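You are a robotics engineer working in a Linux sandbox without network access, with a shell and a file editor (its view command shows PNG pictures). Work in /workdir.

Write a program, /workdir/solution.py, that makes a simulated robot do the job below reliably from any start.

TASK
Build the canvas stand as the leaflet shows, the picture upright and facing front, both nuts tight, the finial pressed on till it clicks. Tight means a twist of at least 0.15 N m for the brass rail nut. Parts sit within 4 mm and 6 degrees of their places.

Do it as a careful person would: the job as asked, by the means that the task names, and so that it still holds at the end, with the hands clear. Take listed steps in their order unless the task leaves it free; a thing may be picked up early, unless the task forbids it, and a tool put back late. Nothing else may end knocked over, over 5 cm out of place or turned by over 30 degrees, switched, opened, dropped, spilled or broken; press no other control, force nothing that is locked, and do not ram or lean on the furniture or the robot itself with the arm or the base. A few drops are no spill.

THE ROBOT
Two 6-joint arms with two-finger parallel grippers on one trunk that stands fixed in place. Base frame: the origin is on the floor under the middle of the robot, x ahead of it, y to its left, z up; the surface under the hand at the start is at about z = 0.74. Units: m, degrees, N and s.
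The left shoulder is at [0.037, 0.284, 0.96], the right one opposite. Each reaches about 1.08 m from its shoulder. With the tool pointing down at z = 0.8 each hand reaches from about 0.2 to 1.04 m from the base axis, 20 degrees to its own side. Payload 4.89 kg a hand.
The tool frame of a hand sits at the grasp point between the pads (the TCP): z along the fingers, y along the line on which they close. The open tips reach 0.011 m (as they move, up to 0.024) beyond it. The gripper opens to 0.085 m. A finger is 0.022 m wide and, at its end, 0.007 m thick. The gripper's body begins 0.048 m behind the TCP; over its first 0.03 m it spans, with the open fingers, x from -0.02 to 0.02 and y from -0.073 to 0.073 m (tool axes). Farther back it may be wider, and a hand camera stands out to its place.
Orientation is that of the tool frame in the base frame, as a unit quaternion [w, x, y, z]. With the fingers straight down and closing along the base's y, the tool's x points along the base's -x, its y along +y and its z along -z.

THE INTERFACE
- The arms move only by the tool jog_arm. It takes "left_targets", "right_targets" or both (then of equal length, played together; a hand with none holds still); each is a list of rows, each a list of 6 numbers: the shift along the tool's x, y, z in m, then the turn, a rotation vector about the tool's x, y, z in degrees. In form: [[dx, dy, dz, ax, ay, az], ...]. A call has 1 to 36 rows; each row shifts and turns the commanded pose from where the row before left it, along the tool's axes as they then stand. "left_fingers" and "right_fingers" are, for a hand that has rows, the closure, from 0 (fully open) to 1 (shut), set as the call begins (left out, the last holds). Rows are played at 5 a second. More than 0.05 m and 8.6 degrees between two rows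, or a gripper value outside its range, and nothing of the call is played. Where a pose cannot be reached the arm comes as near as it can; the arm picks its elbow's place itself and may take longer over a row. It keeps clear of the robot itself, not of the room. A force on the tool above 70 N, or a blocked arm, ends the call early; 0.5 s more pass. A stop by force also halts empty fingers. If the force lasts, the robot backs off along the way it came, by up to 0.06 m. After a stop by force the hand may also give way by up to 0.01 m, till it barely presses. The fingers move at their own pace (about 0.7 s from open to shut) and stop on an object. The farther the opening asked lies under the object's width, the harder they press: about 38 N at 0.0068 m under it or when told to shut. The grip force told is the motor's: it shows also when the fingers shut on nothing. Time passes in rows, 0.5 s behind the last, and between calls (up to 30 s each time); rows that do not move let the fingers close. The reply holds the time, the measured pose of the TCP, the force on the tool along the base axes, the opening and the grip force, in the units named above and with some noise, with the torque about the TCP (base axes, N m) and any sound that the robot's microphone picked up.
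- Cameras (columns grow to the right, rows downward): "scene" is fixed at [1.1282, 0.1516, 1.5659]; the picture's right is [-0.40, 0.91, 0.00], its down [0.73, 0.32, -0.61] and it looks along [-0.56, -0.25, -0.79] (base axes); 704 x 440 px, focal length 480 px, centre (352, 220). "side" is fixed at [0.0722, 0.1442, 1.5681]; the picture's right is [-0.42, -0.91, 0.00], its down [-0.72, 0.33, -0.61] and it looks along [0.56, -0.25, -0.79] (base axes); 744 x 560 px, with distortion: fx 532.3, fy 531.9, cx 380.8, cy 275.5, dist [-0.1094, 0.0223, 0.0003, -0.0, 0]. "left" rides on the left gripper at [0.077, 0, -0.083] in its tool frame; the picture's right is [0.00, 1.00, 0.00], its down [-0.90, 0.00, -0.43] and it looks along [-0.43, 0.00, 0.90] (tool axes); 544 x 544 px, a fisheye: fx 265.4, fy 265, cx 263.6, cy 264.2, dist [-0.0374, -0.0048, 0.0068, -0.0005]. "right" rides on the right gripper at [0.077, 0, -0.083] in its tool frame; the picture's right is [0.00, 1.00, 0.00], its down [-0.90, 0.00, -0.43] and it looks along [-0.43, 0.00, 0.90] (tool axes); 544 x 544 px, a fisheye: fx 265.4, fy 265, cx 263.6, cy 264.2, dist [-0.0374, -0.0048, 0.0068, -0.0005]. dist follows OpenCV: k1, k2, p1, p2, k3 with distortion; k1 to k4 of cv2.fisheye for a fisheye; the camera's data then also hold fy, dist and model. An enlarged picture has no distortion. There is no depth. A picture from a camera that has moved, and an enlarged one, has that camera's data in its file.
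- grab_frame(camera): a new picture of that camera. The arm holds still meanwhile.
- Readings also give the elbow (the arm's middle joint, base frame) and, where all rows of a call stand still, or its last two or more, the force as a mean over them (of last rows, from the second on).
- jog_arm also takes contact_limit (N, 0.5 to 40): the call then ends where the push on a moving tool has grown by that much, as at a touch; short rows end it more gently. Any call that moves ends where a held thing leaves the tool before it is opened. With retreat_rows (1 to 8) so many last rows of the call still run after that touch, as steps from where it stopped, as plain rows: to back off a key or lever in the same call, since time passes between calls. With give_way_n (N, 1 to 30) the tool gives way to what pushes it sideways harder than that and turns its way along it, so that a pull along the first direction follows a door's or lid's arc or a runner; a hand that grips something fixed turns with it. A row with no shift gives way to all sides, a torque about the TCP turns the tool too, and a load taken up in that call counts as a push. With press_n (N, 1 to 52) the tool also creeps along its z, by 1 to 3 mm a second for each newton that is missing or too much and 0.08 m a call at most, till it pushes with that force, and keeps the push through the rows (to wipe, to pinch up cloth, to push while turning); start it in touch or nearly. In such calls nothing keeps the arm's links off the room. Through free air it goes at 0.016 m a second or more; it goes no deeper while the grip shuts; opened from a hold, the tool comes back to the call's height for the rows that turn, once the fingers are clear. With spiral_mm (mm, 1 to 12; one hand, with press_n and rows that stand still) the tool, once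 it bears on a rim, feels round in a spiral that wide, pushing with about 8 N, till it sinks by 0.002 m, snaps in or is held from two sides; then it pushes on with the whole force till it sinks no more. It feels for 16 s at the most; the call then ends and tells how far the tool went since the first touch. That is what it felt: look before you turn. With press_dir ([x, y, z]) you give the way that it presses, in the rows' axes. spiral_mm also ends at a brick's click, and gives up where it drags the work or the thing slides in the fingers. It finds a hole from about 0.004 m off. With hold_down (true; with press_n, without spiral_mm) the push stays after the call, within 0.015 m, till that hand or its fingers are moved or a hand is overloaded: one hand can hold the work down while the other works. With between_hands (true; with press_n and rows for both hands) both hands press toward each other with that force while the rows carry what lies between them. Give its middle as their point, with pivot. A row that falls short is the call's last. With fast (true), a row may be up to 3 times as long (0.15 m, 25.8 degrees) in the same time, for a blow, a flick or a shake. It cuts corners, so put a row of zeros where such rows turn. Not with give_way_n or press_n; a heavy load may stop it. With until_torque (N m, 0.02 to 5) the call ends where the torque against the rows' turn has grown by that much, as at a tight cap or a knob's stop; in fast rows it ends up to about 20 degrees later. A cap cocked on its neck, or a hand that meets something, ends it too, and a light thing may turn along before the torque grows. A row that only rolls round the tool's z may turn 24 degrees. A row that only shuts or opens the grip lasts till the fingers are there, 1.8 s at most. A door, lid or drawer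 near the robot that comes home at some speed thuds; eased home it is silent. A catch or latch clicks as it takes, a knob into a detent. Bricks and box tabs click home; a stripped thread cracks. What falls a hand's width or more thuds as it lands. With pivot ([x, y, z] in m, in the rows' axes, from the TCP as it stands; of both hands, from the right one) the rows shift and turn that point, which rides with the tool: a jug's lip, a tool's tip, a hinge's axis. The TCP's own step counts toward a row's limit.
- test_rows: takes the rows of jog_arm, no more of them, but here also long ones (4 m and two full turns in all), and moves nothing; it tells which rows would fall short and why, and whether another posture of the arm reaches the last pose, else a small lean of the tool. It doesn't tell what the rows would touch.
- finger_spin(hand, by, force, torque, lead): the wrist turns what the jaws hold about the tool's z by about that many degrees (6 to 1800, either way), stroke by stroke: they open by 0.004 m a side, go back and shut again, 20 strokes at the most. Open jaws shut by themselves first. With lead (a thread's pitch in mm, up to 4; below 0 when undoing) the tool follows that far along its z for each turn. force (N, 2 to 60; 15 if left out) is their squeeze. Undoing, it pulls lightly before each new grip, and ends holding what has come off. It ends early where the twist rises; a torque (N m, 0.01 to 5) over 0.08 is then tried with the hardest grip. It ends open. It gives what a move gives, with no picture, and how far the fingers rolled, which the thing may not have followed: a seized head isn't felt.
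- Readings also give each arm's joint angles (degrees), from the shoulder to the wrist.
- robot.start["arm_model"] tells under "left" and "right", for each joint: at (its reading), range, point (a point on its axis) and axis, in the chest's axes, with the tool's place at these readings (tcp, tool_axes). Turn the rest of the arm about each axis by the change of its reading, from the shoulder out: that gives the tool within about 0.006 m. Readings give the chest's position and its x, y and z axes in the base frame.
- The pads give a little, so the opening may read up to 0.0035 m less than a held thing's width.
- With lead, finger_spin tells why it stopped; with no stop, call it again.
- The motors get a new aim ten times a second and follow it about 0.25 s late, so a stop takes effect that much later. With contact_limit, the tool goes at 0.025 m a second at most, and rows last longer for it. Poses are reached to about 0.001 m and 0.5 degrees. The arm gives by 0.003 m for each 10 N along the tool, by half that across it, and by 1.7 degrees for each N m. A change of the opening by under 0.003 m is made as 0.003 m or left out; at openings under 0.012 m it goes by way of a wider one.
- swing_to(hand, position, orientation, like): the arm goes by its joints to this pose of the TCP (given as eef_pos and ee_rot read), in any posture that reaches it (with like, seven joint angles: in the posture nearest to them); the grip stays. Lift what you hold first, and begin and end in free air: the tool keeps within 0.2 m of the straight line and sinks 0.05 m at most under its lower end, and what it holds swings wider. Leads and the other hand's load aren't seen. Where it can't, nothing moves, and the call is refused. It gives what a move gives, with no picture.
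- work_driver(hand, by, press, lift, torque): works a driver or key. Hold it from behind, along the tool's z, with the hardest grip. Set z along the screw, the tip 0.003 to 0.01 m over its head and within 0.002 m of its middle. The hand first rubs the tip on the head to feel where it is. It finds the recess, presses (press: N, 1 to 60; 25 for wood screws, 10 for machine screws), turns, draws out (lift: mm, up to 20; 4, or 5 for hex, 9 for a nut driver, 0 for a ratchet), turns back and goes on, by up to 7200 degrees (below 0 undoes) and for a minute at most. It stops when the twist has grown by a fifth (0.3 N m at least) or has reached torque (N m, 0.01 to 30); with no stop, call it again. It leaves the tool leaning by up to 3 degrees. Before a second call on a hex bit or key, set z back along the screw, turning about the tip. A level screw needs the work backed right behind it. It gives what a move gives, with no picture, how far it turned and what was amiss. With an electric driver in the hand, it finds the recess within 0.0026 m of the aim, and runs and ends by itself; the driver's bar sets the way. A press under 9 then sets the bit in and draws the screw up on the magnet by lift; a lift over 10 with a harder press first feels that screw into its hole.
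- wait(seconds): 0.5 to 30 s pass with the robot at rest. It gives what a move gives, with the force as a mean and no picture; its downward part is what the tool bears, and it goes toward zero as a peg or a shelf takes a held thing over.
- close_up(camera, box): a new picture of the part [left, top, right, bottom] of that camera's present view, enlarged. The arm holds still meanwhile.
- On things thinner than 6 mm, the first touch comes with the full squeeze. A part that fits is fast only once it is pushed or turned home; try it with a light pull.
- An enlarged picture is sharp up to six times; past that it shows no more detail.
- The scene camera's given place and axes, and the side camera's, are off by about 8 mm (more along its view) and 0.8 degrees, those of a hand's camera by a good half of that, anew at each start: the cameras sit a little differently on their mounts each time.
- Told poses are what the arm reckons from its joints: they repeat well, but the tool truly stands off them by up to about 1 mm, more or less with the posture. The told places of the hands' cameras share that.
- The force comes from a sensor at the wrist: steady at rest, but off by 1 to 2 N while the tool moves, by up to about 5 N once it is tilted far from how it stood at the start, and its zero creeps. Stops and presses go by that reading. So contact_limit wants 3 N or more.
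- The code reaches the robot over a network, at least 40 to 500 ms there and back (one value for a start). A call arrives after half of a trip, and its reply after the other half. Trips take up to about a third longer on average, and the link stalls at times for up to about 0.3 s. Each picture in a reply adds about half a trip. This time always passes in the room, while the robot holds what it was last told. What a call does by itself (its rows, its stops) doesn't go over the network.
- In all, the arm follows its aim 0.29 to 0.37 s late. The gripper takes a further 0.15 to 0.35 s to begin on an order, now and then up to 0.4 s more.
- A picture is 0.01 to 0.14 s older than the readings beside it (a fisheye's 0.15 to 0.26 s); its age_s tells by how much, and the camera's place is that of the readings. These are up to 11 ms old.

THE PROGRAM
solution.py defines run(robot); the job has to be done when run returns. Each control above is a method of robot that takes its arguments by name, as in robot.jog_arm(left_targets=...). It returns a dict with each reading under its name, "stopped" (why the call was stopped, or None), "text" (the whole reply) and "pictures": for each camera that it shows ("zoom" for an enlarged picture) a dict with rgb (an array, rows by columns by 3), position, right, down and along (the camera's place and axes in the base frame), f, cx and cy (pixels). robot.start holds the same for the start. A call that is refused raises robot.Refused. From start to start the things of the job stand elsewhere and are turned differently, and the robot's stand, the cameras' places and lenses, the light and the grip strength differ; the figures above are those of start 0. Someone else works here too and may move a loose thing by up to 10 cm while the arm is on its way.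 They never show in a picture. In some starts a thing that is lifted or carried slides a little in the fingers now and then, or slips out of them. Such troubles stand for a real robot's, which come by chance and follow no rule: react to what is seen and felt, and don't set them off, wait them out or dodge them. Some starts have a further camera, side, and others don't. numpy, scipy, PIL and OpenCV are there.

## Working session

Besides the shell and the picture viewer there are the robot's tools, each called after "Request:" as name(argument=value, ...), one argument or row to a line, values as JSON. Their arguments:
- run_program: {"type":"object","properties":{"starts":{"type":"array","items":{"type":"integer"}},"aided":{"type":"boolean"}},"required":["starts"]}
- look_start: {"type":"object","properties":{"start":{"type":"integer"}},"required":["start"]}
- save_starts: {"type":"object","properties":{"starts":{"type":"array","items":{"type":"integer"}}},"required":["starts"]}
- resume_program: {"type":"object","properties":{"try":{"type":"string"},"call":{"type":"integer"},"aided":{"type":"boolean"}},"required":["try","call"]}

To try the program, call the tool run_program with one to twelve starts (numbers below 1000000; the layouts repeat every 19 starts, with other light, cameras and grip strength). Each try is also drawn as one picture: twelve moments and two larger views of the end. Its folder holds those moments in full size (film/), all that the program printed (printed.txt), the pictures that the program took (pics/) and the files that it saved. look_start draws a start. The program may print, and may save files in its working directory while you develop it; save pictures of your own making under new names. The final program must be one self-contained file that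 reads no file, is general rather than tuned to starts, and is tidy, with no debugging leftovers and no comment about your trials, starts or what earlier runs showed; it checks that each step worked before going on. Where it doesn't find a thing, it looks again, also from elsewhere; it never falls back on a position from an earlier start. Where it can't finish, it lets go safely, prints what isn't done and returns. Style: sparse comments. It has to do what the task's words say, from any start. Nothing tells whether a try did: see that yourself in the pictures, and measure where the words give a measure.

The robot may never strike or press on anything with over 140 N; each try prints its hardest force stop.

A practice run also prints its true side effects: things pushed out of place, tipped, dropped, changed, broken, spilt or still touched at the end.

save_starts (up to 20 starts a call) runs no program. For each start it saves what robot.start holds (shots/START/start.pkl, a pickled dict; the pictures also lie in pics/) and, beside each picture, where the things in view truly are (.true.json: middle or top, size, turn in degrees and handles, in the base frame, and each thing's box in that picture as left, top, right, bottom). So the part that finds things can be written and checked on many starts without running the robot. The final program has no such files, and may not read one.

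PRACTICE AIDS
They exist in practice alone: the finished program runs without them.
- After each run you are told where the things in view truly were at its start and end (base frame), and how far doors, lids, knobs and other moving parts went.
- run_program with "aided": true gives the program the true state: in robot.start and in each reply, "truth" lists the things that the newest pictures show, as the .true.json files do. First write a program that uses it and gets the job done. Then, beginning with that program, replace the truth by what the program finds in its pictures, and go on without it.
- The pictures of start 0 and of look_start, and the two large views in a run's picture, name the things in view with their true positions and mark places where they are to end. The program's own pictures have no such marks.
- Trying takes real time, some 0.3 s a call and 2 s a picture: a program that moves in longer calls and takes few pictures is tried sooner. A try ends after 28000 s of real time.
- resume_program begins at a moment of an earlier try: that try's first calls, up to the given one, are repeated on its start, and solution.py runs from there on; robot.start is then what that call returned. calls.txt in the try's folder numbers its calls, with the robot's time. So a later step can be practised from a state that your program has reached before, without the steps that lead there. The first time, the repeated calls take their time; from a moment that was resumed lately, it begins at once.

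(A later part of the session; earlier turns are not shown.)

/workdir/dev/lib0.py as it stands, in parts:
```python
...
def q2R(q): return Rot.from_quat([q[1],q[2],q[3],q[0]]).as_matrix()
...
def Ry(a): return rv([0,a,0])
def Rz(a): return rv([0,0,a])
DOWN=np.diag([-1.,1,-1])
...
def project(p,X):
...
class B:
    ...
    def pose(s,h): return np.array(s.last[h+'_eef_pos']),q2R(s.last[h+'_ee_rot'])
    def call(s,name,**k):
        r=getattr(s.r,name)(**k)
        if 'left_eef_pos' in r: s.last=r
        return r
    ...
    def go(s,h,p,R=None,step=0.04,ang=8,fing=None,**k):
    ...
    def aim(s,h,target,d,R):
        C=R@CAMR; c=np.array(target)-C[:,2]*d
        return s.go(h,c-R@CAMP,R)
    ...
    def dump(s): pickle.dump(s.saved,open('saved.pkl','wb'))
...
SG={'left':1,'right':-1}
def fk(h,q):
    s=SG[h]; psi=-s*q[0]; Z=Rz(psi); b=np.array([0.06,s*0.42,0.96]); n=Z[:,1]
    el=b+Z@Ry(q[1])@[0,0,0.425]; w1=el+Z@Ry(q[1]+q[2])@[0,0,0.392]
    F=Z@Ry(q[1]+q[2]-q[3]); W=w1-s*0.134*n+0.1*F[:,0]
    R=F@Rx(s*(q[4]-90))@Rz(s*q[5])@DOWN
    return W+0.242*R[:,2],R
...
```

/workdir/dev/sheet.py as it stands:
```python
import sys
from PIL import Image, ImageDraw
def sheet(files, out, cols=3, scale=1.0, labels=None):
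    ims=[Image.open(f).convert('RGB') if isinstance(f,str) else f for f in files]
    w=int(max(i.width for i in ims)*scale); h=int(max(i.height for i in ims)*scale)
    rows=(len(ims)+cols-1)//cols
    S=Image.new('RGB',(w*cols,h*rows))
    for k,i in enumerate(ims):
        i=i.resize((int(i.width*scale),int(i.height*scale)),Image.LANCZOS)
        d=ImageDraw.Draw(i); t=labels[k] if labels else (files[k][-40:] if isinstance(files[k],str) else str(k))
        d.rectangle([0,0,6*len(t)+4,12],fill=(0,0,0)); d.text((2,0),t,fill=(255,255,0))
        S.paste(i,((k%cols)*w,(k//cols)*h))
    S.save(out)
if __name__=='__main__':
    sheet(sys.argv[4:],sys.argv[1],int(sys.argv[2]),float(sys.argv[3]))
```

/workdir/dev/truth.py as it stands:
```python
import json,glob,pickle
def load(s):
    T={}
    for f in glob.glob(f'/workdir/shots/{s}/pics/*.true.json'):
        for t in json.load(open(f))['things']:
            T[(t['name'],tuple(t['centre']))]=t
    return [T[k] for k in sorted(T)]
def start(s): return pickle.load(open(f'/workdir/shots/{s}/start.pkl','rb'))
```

View /tmp/a.png

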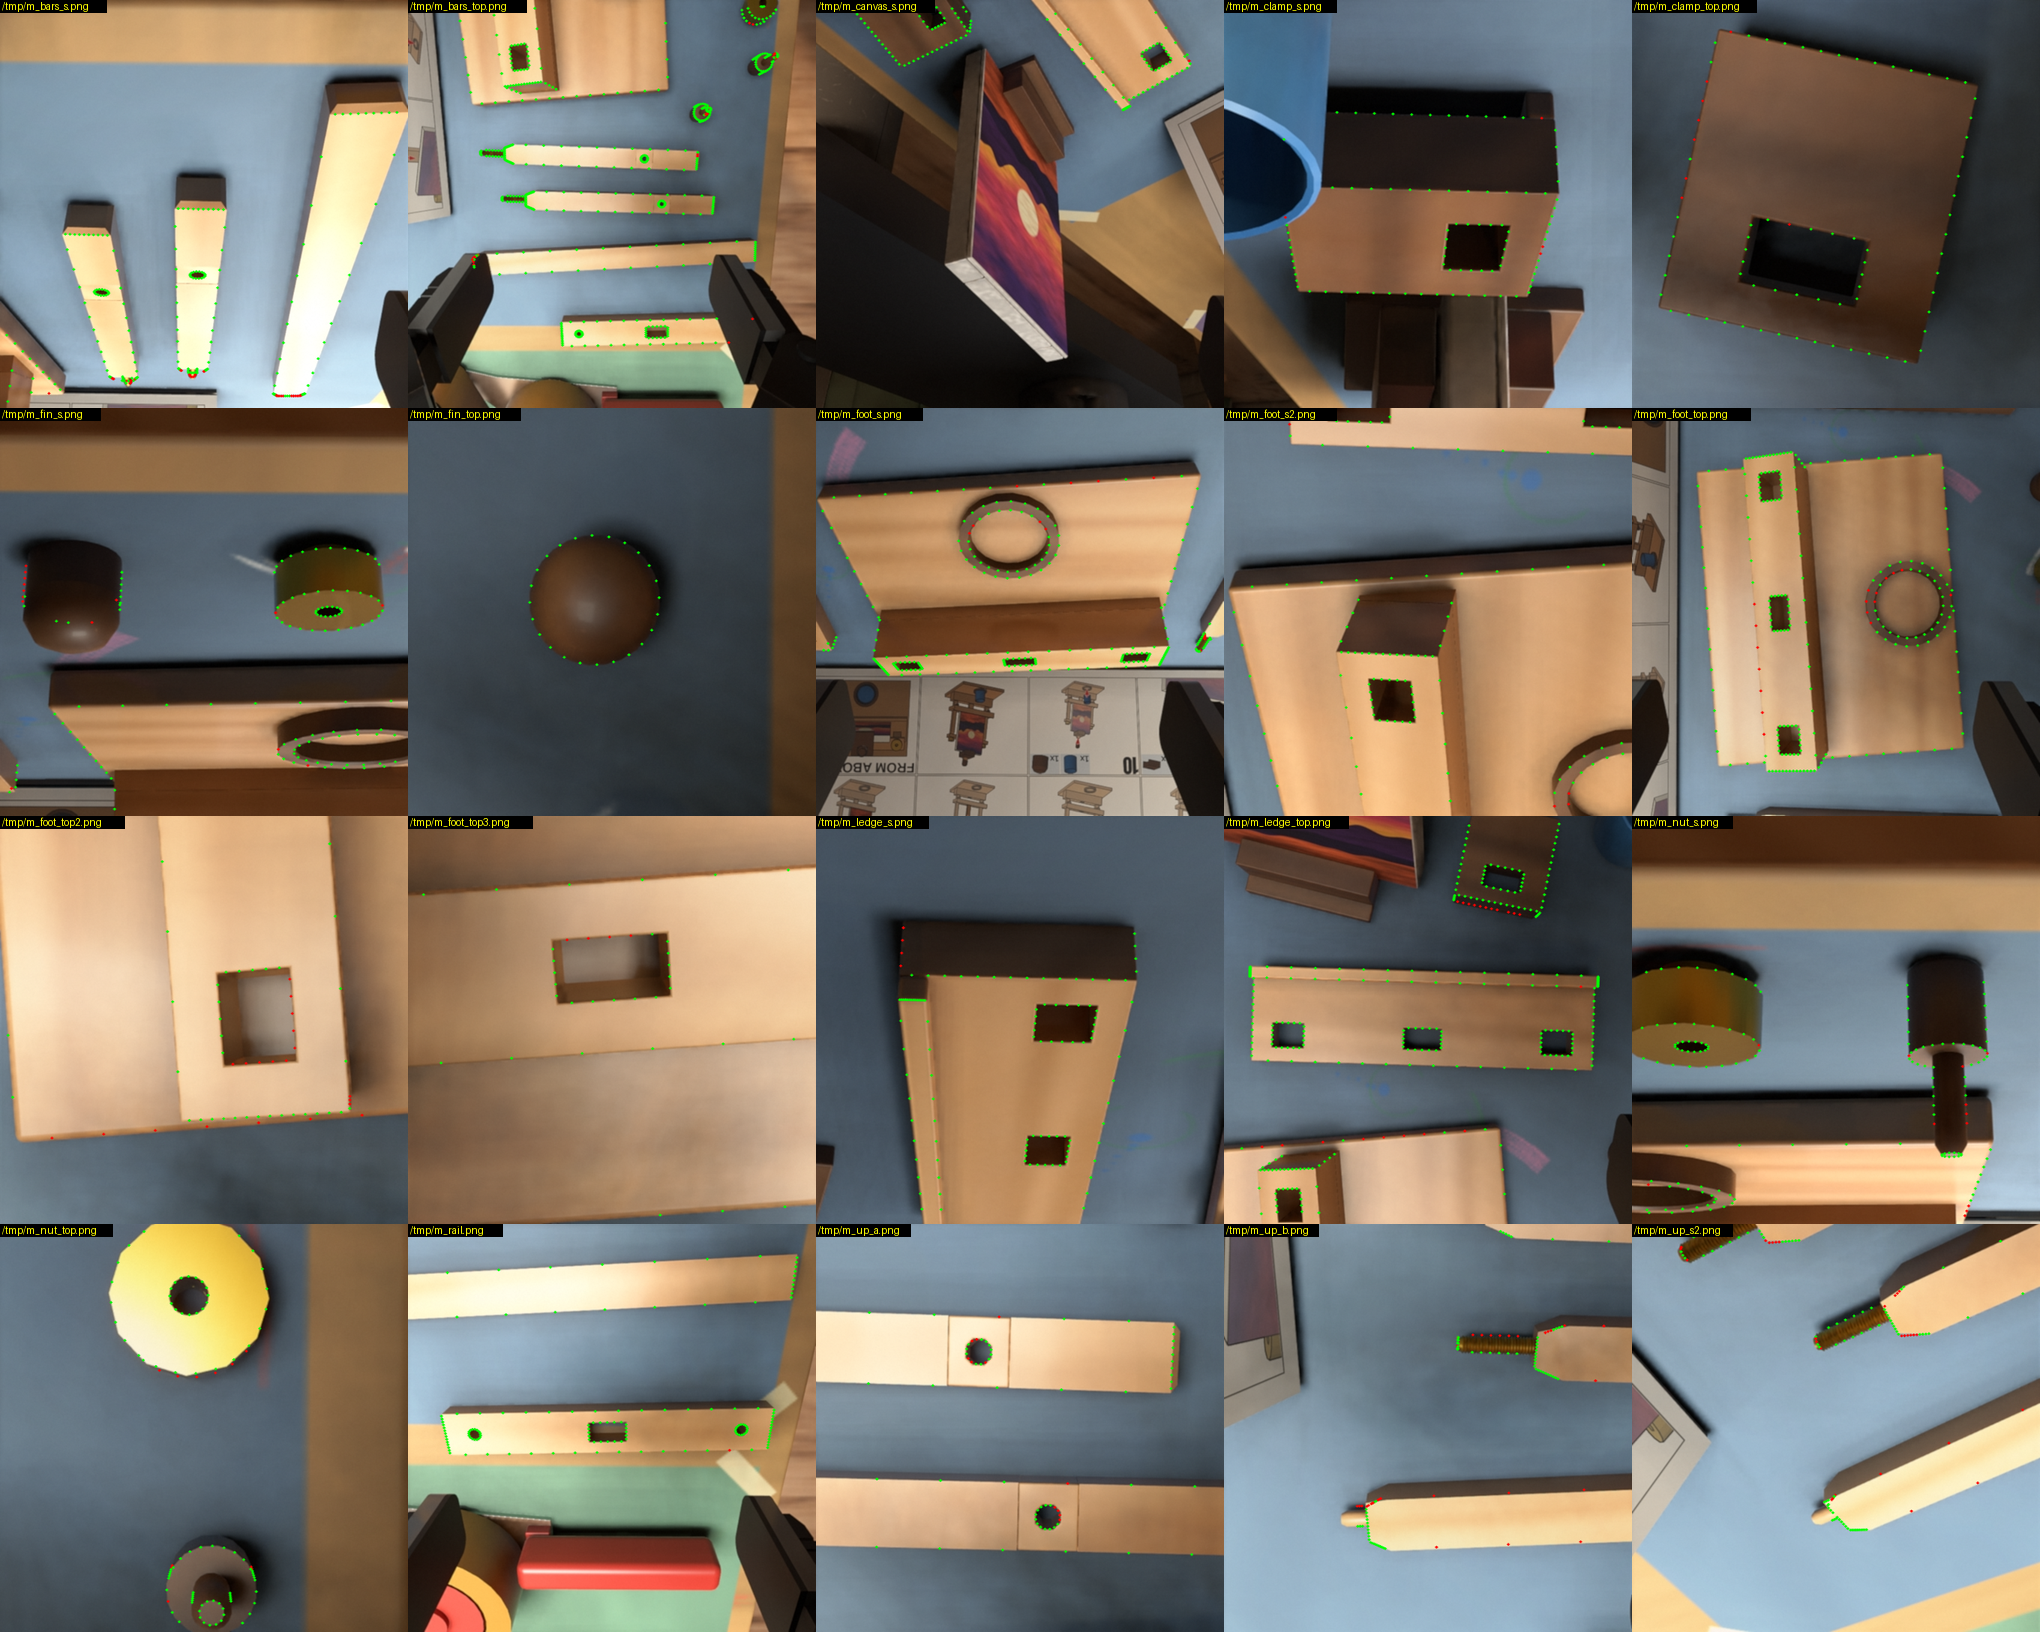

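```bash
cd /workdir; cat dev/lib0.py > solution.py; cat >> solution.py <<'E'
def run(robot):
    b=B(robot)
    def full(h,name):
        r=b.call('grab_frame',camera=h); z=dict(r['pictures'][h]); Image.fromarray(z['rgb']).save(name+'.png'); z['tcp']=b.pose(h) if h in SG else None; z['last']={k:v for k,v in b.last.items() if k!='pictures'}; b.saved[name]=z
    def zoom(t,half,name):
        z=b.zoom('left',t,half,name); z['other']=b.pose('right'); z['last']={k:v for k,v in b.last.items() if k!='pictures'}
    P=np.array([0.55,-0.15,1.12])
    b.go('right',P,DOWN)
    R=Rz(-90)@Ry(25.5-85)@DOWN
    b.go('left',[0.55,0.3,1.1],Rz(-90)@DOWN)
    t=P+[0,0,0.07]
    b.aim('left',t,0.45,R)
    zoom(t,75,'g_side')
    b.go('right',P,Rz(90)@DOWN)
    zoom(t,75,'g_front')
    for f in (0.3,0.6,0.8,1.0):
        r=b.call('jog_arm',right_targets=[[0]*6],right_fingers=f,left_targets=[[0]*6],left_fingers=f*0.3); print(f,r['right_gripper_width'],r['left_gripper_width'],r['clock'])
        if f in(0.6,1.0): zoom(t,75,'g_front%d'%(f*10))
        full('right','own%d'%(f*10))
    b.call('jog_arm',left_targets=[[0]*6],left_fingers=0)
    b.go('right',P,Rz(-90)@DOWN)
    zoom(t,75,'g_back')
    zoom(P,46,'g_tip')
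    for k in range(3):
        r=b.call('jog_arm',right_targets=[[0]*6]*2); print(r['right_eef_pos'],r['right_ee_rot'],r['clock'])
    for k in range(4):
        r=b.call('jog_arm',right_targets=[[0.0003,0,0,0,0,0]]); print(r['right_eef_pos'],r['right_ee_rot'],r['clock'])
    for k in range(4):
        r=b.call('jog_arm',right_targets=[[0.04*(-1)**k,0,0,0,0,0]]*2); print(r['right_eef_pos'],r['right_ee_rot'],r['clock'])
        r=b.call('wait',seconds=0.5); print(' w',r['right_eef_pos'],r['right_ee_rot'],r['clock'])
    r=b.call('test_rows',right_targets=[[0,0,-0.5,0,0,0]]); print(r)
    full('scene','scene'); full('side','side')
    b.go('right',[0.3,-0.6,1.2],DOWN)
    b.go('left',[0.5,0.1,1.1],DOWN); full('left','ov1')
    b.go('left',[0.85,0.1,1.1],Ry(-15)@DOWN); full('left','ov2')
    b.go('left',[0.35,0.1,1.1],Ry(30)@DOWN); full('left','ov3')
    b.dump()
E
```

```text
(no output)
```

Request:
run_program(
  starts=[3],
)

```text
start 3: the program ran to its end; ended at 62 s after 45 calls; force stops 0; side effects: none; picture: runs/008_start3/film.png
truly, at the start (base frame, m): easel foot middle [0.589, 0.021, 0.767], turned -176.0 degrees; easel upright middle [0.751, 0.046, 0.747], turned 178.0 degrees; ledge peg middle [0.71, 0.15, 0.758], turned 154.0 degrees; easel upright middle [0.795, 0.064, 0.747], turned 179.0 degrees; ledge peg middle [0.667, 0.203, 0.758], turned 127.0 degrees; canvas ledge middle [0.408, 0.055, 0.751], turned -92.0 degrees; easel top rail middle [0.933, 0.116, 0.747], turned -88.0 degrees; easel mast middle [0.852, 0.066, 0.746], turned -177.0 degrees; little sunset canvas middle [0.304, -0.009, 0.838], turned 76.0 degrees; canvas clamp middle [0.312, 0.106, 0.752], turned -102.0 degrees; blue dipper pot middle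 [0.29, 0.186, 0.765], turned -122.0 degrees; brass rail nut middle [0.618, 0.198, 0.747], turned 148.0 degrees; brass rail nut middle [0.559, 0.188, 0.747], turned 71.0 degrees; mast finial middle [0.495, 0.185, 0.752], turned -155.0 degrees; leaflet middle [0.6, -0.191, 0.873], turned -180.0 degrees; leaflet middle [0.559, -0.389, 0.873], turned 0.0 degrees
truly, at the end (base frame, m): easel foot middle [0.589, 0.021, 0.767], turned -176.0 degrees; easel upright middle [0.751, 0.046, 0.747], turned 178.0 degrees; ledge peg middle [0.71, 0.15, 0.758], turned 154.0 degrees; easel upright middle [0.795, 0.064, 0.747], turned 179.0 degrees; ledge peg middle [0.667, 0.203, 0.758], turned 127.0 degrees; canvas ledge middle [0.408, 0.055, 0.751], turned -92.0 degrees; easel top rail middle [0.933, 0.116, 0.747], turned -88.0 degrees; easel mast middle [0.852, 0.066, 0.746], turned -177.0 degrees; little sunset canvas middle [0.304, -0.009, 0.838], turned 76.0 degrees; canvas clamp middle [0.312, 0.106, 0.752], turned -102.0 degrees; blue dipper pot middle [0.29, 0.186, 0.765], turned -122.0 degrees; brass rail nut middle [0.618, 0.198, 0.747], turned 148.0 degrees; brass rail nut middle [0.559, 0.188, 0.747], turned 71.0 degrees; mast finial middle [0.495, 0.185, 0.752], turned -155.0 degrees; slotted canvas block middle [0.304, -0.009, 0.756], turned -104.0 degrees; square mould tube middle [0.28, -0.585, 0.775], turned 14.0 degrees
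-0.1] 1.4 []
go left [0.55 0.3  1.1 ] err [-0.5 -0.1  0.8] [ 0.08  0.24 -0.  ] None [-1.6, -0.4, 0.0, 96.5, 95.9, 90.1, -91.6] [0.5, 0.2, -0.1] 4.6 []
go left [0.55   0.1877 1.2535] err [ 0.3  0.2 -0.2] [-0.01  0.02  0.36] None [-13.1, -1.8, 0.0, 87.9, 65.4, 32.8, -114.3] [0.8, 1.5, -3.5] 7.2 []
go right [ 0.55 -0.15  1.12] err [ 0.   0.4 -0.2] [0.   0.16 0.08] None [15.0, 7.1, 0.0, 85.8, 92.8, 89.9, -75.1] [0.4, 0.4, -0.1] 11.0 []
0.3 0.0592 0.0771 12.9
0.6 0.0344 0.0704 15.0
0.8 0.0173 0.0643 17.4
1.0 0.0 0.0592 19.4
go right [ 0.55 -0.15  1.12] err [ 0.1  0.5 -0.3] [-0.08  0.08 -0.16] None [15.1, 7.1, 0.0, 85.8, 92.8, 90.1, 105.3] [0.5, 0.1, 0.3] 27.2 []
[0.55, -0.1495, 1.1197] [0.0, 0.708, 0.706, -0.001] 29.4
[0.55, -0.1496, 1.1197] [0.0, 0.708, 0.706, -0.001] 30.6
[0.5501, -0.1495, 1.1197] [0.0, 0.708, 0.706, -0.001] 31.9
[0.55, -0.1495, 1.1197] [0.0, 0.708, 0.706, -0.001] 32.9
[0.5501, -0.1495, 1.1197] [0.0, 0.708, 0.706, -0.001] 33.9
[0.5501, -0.1495, 1.1197] [0.0, 0.708, 0.706, -0.001] 34.9
[0.5505, -0.1485, 1.1195] [0.0, 0.708, 0.706, -0.001] 35.9
[0.5503, -0.0689, 1.1203] [0.001, 0.708, 0.706, -0.002] 37.2
 w [0.5504, -0.0687, 1.12] [0.0, 0.708, 0.706, -0.001] 38.4
[0.5503, -0.1489, 1.1197] [-0.001, 0.708, 0.706, 0.0] 39.6
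 w [0.5501, -0.1488, 1.1198] [0.0, 0.708, 0.706, -0.001] 40.9
[0.5499, -0.0685, 1.1197] [0.001, 0.708, 0.707, -0.003] 42.1
 w [0.55, -0.0687, 1.1195] [0.0, 0.708, 0.706, -0.001] 43.3
[0.5507, -0.1485, 1.1201] [-0.001, 0.708, 0.706, 0.001] 44.6
 w [0.5499, -0.1489, 1.1202] [0.0, 0.708, 0.706, -0.001] 45.8
{'stopped': None, 'text': 'right hand would fall short: row 1 (row 1: joint 3 at its end (1 is at the shoulder); short by 0.214 m and 0.0 degrees; no clear posture reaches the last pose from here)', 'right hand would fall short': 'row 1 (row 1: joint 3 at its end (1 is at the shoulder); short by 0.214 m and 0.0 degrees; no clear posture reaches the last pose from here)', 'pictures': {}}
go right [ 0.3 -0.6  1.2] err [ 0.5  0.3 -2.2] [ 0.23 -0.11  0.  ] None [-63.5, -29.3, 0.0, 103.1, 73.7, 89.8, -63.5] [0.8, 0.6, 0.3] 50.8 []
go left [0.5 0.1 1.1] err [ 0.3  0.5 -0.2] [ 0.46 -0.46 -0.23] None [22.0, 5.0, 0.0, 91.1, 96.4, 90.6, 21.7] [0.0, 0.3, 0.3] 54.4 []
go left [0.85 0.1  1.1 ] err [ 0.3  1.  -1.1] [-0.34  0.3  -0.04] None [13.8, 44.4, 0.0, 39.1, 97.9, 93.2, 13.4] [-0.4, -0.7, 0.9] 57.5 []
go left [0.35 0.1  1.1 ] err [-0.4 -1.1 -1.4] [ 0.22 -0.34 -0.06] None [23.3, 3.2, 0.0, 91.0, 66.5, 78.9, 20.5] [0.7, 0.2, -1.2] 61.5 []
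```

```bash
cd /workdir; rm /tmp/a.png; d=$(ls -d runs/* | tail -1); echo $d; cat > dev/grid.py <<'E'
import sys,pickle; sys.path.insert(0,'/workdir/dev')
from lib0 import *
from sheet import sheet
V=pickle.load(open(sys.argv[1]+'/saved.pkl','rb')); ims=[]
for k,ax in [('g_side',0),('g_front',1),('g_front6',1),('g_front10',1),('g_back',1),('g_tip',1)]:
    v=V[k]; im=cv2.resize((255*(v['rgb']/255.)**.55).astype(np.uint8),None,fx=1.25,fy=1.25,interpolation=cv2.INTER_CUBIC); p,R=v['other']
    for a in range(-120,121,20):
        for z in range(-220,41,20):
            X=np.zeros(3); X[ax]=a; X[2]=z; u=project(v,p+R@X/1000)[0]*1.25
            cv2.circle(im,(int(u[0]),int(u[1])),3 if a==0 and z==0 else 1,(255,0,0) if a==0 or z%100==0 else (0,255,0),-1)
    ims.append(Image.fromarray(im))
sheet(ims,'/tmp/a.png',3)
E
python3 dev/grid.py $d; python3 dev/sheet.py /tmp/b.png 4 0.8 $d/{own3,own6,own8,own10,ov1,ov2,ov3}.png
```

```text
runs/008_start3
```

View /tmp/a.png

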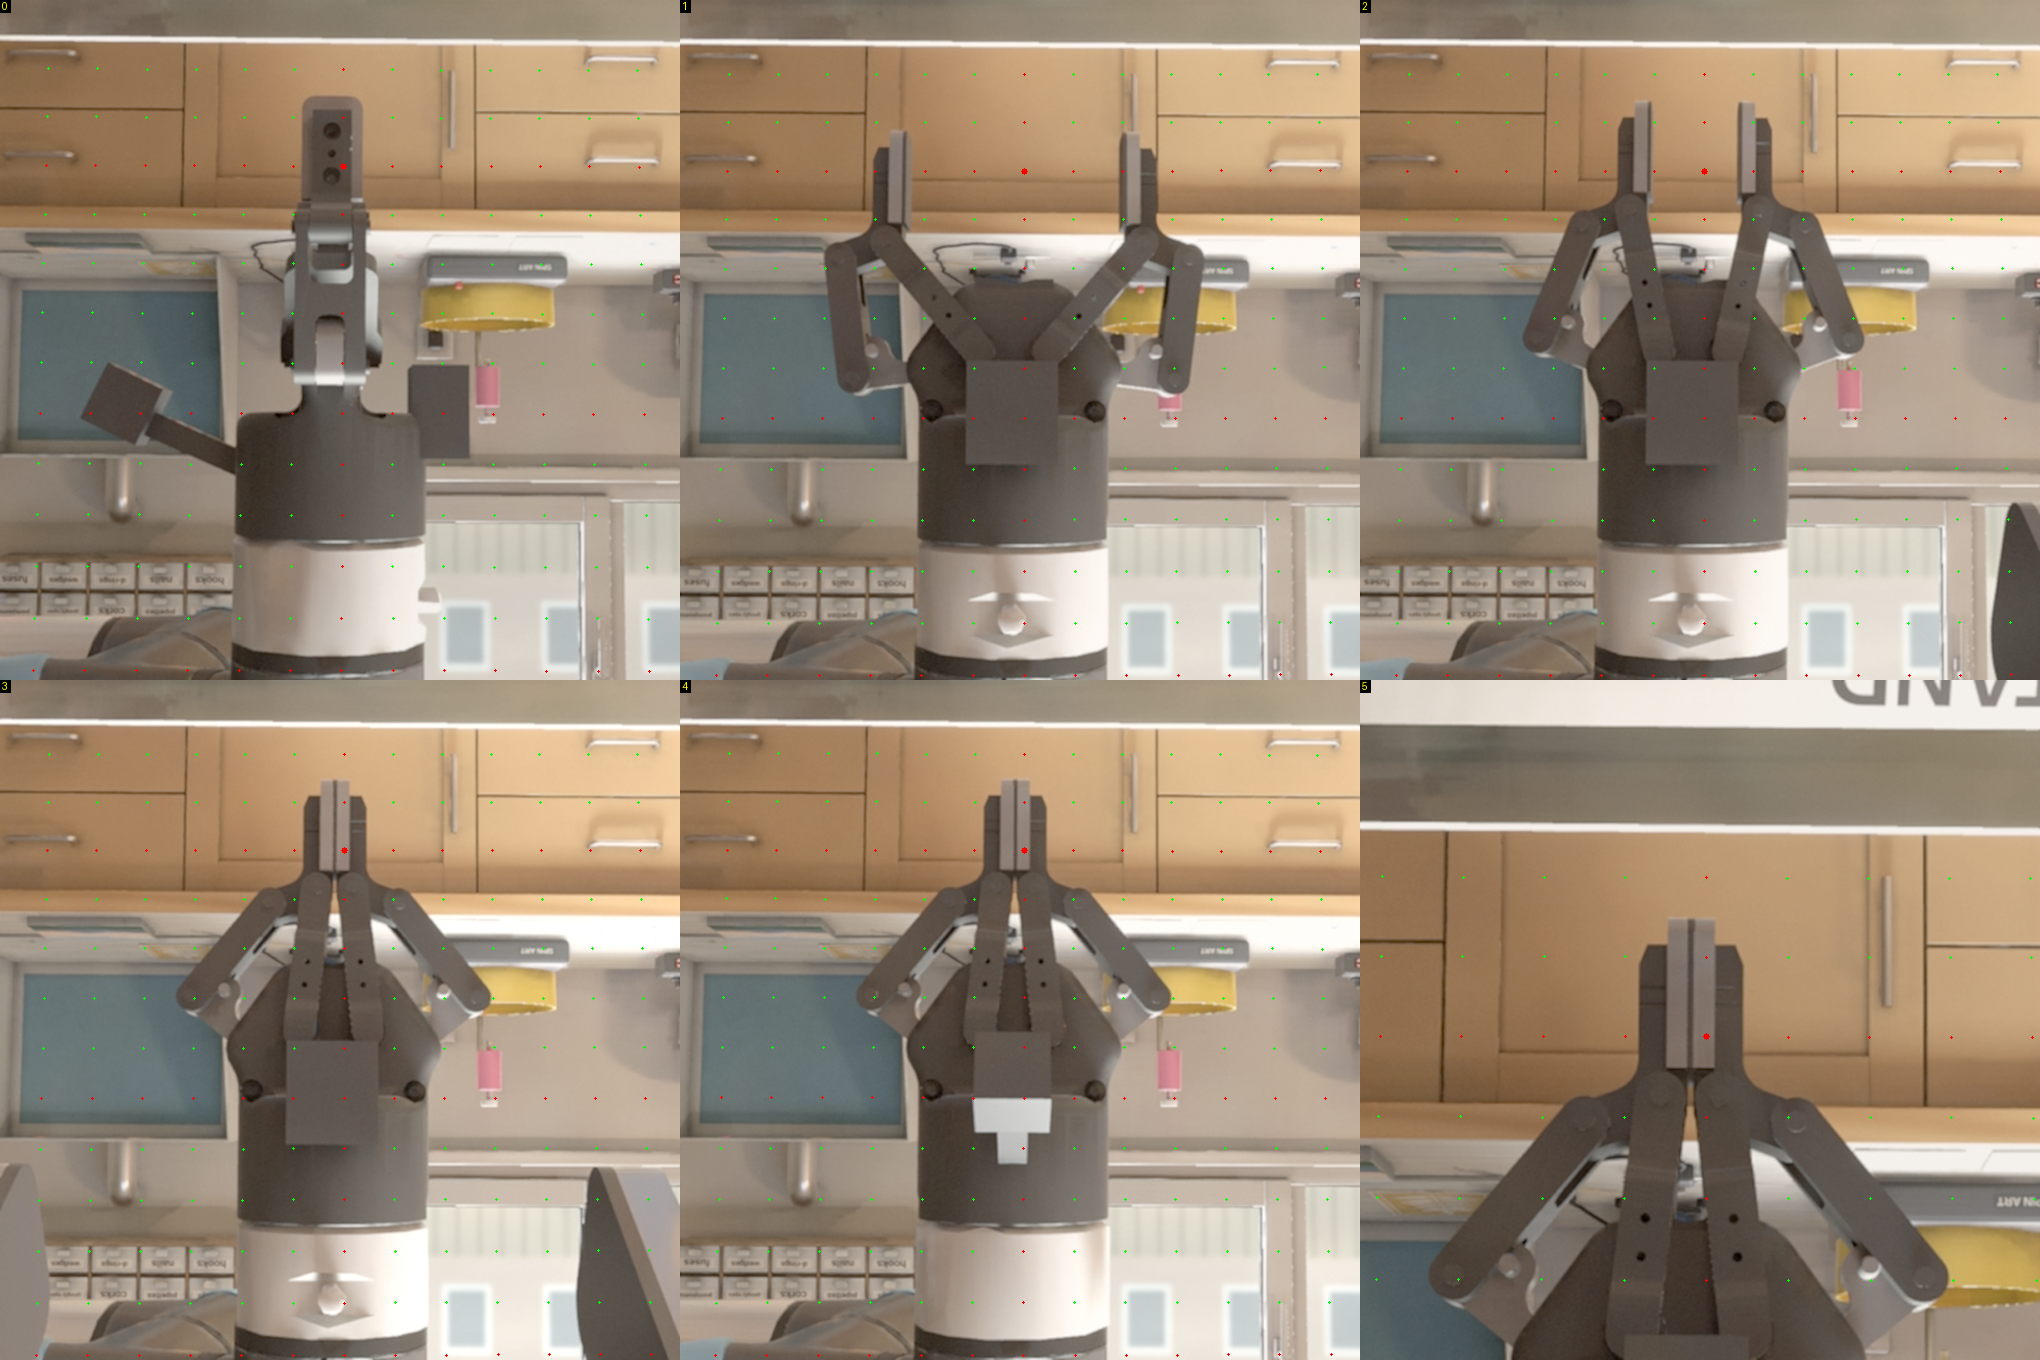

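View /tmp/b.png

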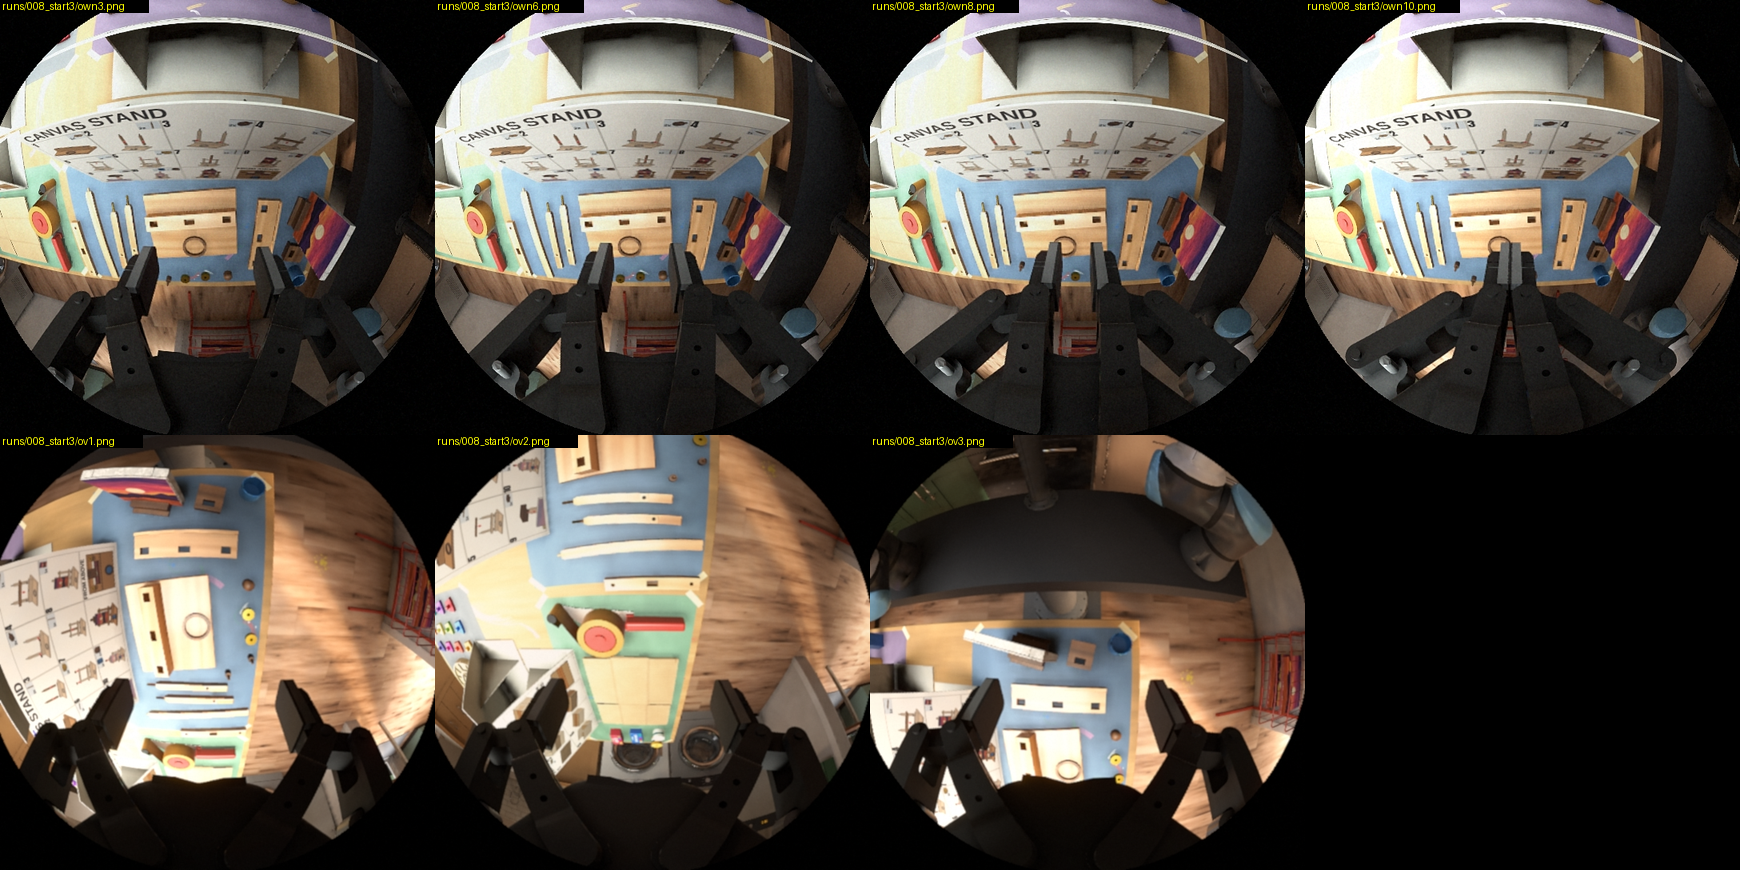

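```bash
cd /workdir; python3 - <<'E'
import pickle,numpy as np,sys
sys.path.insert(0,'dev')
from lib0 import *
V=pickle.load(open('runs/007_start3/saved.pkl','rb'))
for k in ['foot_top','bars_top','rail','clamp_s']:
    v=V[k]; p,R=v['tcp']; C=np.c_[v['right'],v['down'],v['along']]
    print(k,v['f'],v['cx'],v['cy'],(R.T@(v['position']-p)).round(4),(R.T@C).round(4).tolist())
V=pickle.load(open('runs/008_start3/saved.pkl','rb'))
for k in ['g_side','g_tip','own3','ov1']:
    v=V[k]; p,R=v['tcp']; C=np.c_[v['right'],v['down'],v['along']]
    print(k,v['f'],v['cx'],v['cy'],(R.T@(v['position']-p)).round(4),(R.T@C).round(4).tolist())
import truth
for s in range(19):
    if s==15: continue
    P=truth.start(s)['pictures']; print(s,[(c,p['f'],p['cx'],p['cy'],p.get('model'),p['rgb'].shape[:2]) for c,p in P.items() if c!='right'])
E
```

```text
foot_top 567.9 270.7 269.5 [ 0.0776  0.0011 -0.0834] [[-0.0, -0.9036, -0.4284], [1.0, 0.0002, -0.0005], [0.0005, -0.4284, 0.9036]]
bars_top 401.3 270.8 272.3 [ 0.0767  0.0015 -0.0831] [[-0.0012, -0.9039, -0.4278], [1.0, -0.0012, -0.0004], [-0.0002, -0.4278, 0.9039]]
rail 504.2 273.5 277.8 [ 0.0768  0.0005 -0.0832] [[0.0007, -0.9045, -0.4266], [1.0, 0.0, 0.0015], [-0.0013, -0.4266, 0.9045]]
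clamp_s 1401.8 264.3 284.0 [ 0.0772 -0.     -0.0838] [[0.001, -0.9035, -0.4286], [1.0, 0.0016, -0.001], [0.0016, -0.4285, 0.9035]]
g_side 902.1 277.8 272.5 [ 0.0774  0.0002 -0.0836] [[0.0007, -0.9017, -0.4323], [1.0, 0.0016, -0.002], [0.0025, -0.4324, 0.9017]]
g_tip 1488.0 281.7 516.5 [ 0.0771  0.0001 -0.0838] [[0.0001, -0.903, -0.4297], [1.0, -0.0, 0.0002], [-0.0002, -0.4297, 0.903]]
own3 265.4 263.6 264.2 [ 0.0769 -0.0007 -0.0825] [[0.0008, -0.9024, -0.4309], [1.0, 0.0003, 0.0008], [-0.0006, -0.4309, 0.9024]]
ov1 265.4 263.6 264.2 [ 0.0768  0.0012 -0.0835] [[-0.0007, -0.9039, -0.4278], [1.0, -0.0005, -0.0007], [0.0004, -0.4278, 0.9039]]
0 [('scene', 479.8, 352.0, 220.0, None, (440, 704)), ('left', 265.4, 263.6, 264.2, 'fisheye', (544, 544)), ('side', 532.3, 380.8, 275.5, 'radial', (560, 744))]
1 [('scene', 546.2, 352.0, 220.0, None, (440, 704)), ('left', 265.4, 263.6, 264.2, 'fisheye', (544, 544)), ('side', 510.9, 380.8, 275.5, 'radial', (560, 744))]
2 [('scene', 503.8, 352.0, 220.0, None, (440, 704)), ('left', 265.4, 263.6, 264.2, 'fisheye', (544, 544)), ('side', 689.2, 380.8, 275.5, 'radial', (560, 744))]
3 [('scene', 476.8, 352.0, 220.0, None, (440, 704)), ('left', 265.4, 263.6, 264.2, 'fisheye', (544, 544)), ('side', 689.2, 380.8, 275.5, 'radial', (560, 744))]
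4 [('scene', 604.4, 352.0, 220.0, None, (440, 704)), ('left', 265.4, 263.6, 264.2, 'fisheye', (544, 544)), ('side', 541.1, 380.8, 275.5, 'radial', (560, 744))]
5 [('scene', 514.3, 352.0, 220.0, None, (440, 704)), ('left', 265.4, 263.6, 264.2, 'fisheye', (544, 544)), ('side', 582.3, 380.8, 275.5, 'radial', (560, 744))]
6 [('scene', 478.8, 352.0, 220.0, None, (440, 704)), ('left', 265.4, 263.6, 264.2, 'fisheye', (544, 544)), ('side', 689.2, 380.8, 275.5, 'radial', (560, 744))]
7 [('scene', 539.2, 352.0, 220.0, None, (440, 704)), ('left', 265.4, 263.6, 264.2, 'fisheye', (544, 544)), ('side', 623.8, 380.8, 275.5, 'radial', (560, 744))]
8 [('scene', 453.8, 352.0, 220.0, None, (440, 704)), ('left', 265.4, 263.6, 264.2, 'fisheye', (544, 544)), ('side', 689.2, 380.8, 275.5, 'radial', (560, 744))]
9 [('scene', 438.9, 352.0, 220.0, None, (440, 704)), ('left', 265.4, 263.6, 264.2, 'fisheye', (544, 544)), ('side', 574.2, 380.8, 275.5, 'radial', (560, 744))]
10 [('scene', 512.0, 352.0, 220.0, None, (440, 704)), ('left', 265.4, 263.6, 264.2, 'fisheye', (544, 544)), ('side', 689.2, 380.8, 275.5, 'radial', (560, 744))]
11 [('scene', 508.4, 352.0, 220.0, None, (440, 704)), ('left', 265.4, 263.6, 264.2, 'fisheye', (544, 544)), ('side', 689.2, 380.8, 275.5, 'radial', (560, 744))]
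12 [('scene', 604.4, 352.0, 220.0, None, (440, 704)), ('left', 265.4, 263.6, 264.2, 'fisheye', (544, 544)), ('side', 531.6, 380.8, 275.5, 'radial', (560, 744))]
13 [('scene', 604.4, 352.0, 220.0, None, (440, 704)), ('left', 265.4, 263.6, 264.2, 'fisheye', (544, 544)), ('side', 571.6, 380.8, 275.5, 'radial', (560, 744))]
14 [('scene', 446.5, 352.0, 220.0, None, (440, 704)), ('left', 265.4, 263.6, 264.2, 'fisheye', (544, 544)), ('side', 689.2, 380.8, 275.5, 'radial', (560, 744))]
16 [('scene', 453.7, 352.0, 220.0, None, (440, 704)), ('left', 265.4, 263.6, 264.2, 'fisheye', (544, 544)), ('side', 540.8, 380.8, 275.5, 'radial', (560, 744))]
17 [('scene', 560.1, 352.0, 220.0, None, (440, 704)), ('left', 265.4, 263.6, 264.2, 'fisheye', (544, 544)), ('side', 689.2, 380.8, 275.5, 'radial', (560, 744))]
18 [('scene', 593.6, 352.0, 220.0, None, (440, 704)), ('left', 265.4, 263.6, 264.2, 'fisheye', (544, 544)), ('side', 590.9, 380.8, 275.5, 'radial', (560, 744))]
```

```bash
cd /workdir; python3 - <<'E'
import pickle,numpy as np,sys,glob
sys.path.insert(0,'dev')
from lib0 import *
import truth
for h in SG:
  A=[];B=[]
  for f in glob.glob('shots/*/start.pkl'):
    d=pickle.load(open(f,'rb')); v=d['pictures'][h]; m=d['arm_model'][h]
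    R=q2R(d[h+'_ee_rot']); p=np.array(d[h+'_eef_pos']); C=np.c_[v['right'],v['down'],v['along']]
    A.append(np.r_[R.T@(v['position']-p)*1000,Rot.from_matrix((R.T@C)@CAMR.T).as_rotvec(degrees=True)])
    p2,R2=fk(h,np.delete(m['at'],2)); B.append(np.r_[(p2-p)*1000,Rot.from_matrix(R2@R.T).as_rotvec(degrees=True)])
  print(h,np.mean(A,0).round(3),np.std(A,0).round(3)); print(np.mean(B,0).round(3),np.std(B,0).round(3))
print(np.degrees(np.arctan2(.4304,.9026)))
E
python3 - <<'E'
import sys; sys.path.insert(0,'/workdir/dev')
from PIL import Image
from sheet import sheet
import numpy as np
def g(f,box,gam=.5,s=2):
    im=Image.open(f).crop(box); a=(255*(np.array(im)/255.)**gam).astype(np.uint8); return Image.fromarray(a).resize((int(im.width*s),int(im.height*s)),Image.BICUBIC)
d='/workdir/runs/007_start3/'
sheet([g(d+'clamp_s.png',(0,0,544,544),.45,1.1),g(d+'fin_s.png',(0,120,544,400),.5,1.1),g(d+'up_b.png',(120,80,544,460),.9,1.4),g('/workdir/runs/004_start0/leaf4.png',(150,180,400,380),.5,2.4),g(d+'bars_s.png',(60,200,320,350),.7,2.3),g('/workdir/runs/004_start0/leaf6.png',(80,100,450,420),.6,1.6)],'/tmp/a.png',3)
E
```

```text
left [ 7.6768e+01  9.7000e-02 -8.3258e+01  1.7000e-02  1.8000e-02 -3.0000e-03] [0.405 0.453 0.157 0.06  0.058 0.063]
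[ 0.005 -0.109  0.016 -0.005  0.005 -0.005] [0.101 0.148 0.09  0.026 0.033 0.035]
right [ 7.6690e+01 -8.8000e-02 -8.2699e+01  2.3000e-02  1.2000e-02  1.0000e-02] [0.584 0.471 0.475 0.068 0.065 0.056]
[-0.008 -0.087  0.057 -0.008  0.002 -0.017] [0.108 0.165 0.12  0.028 0.029 0.035]
25.493891509149147
```

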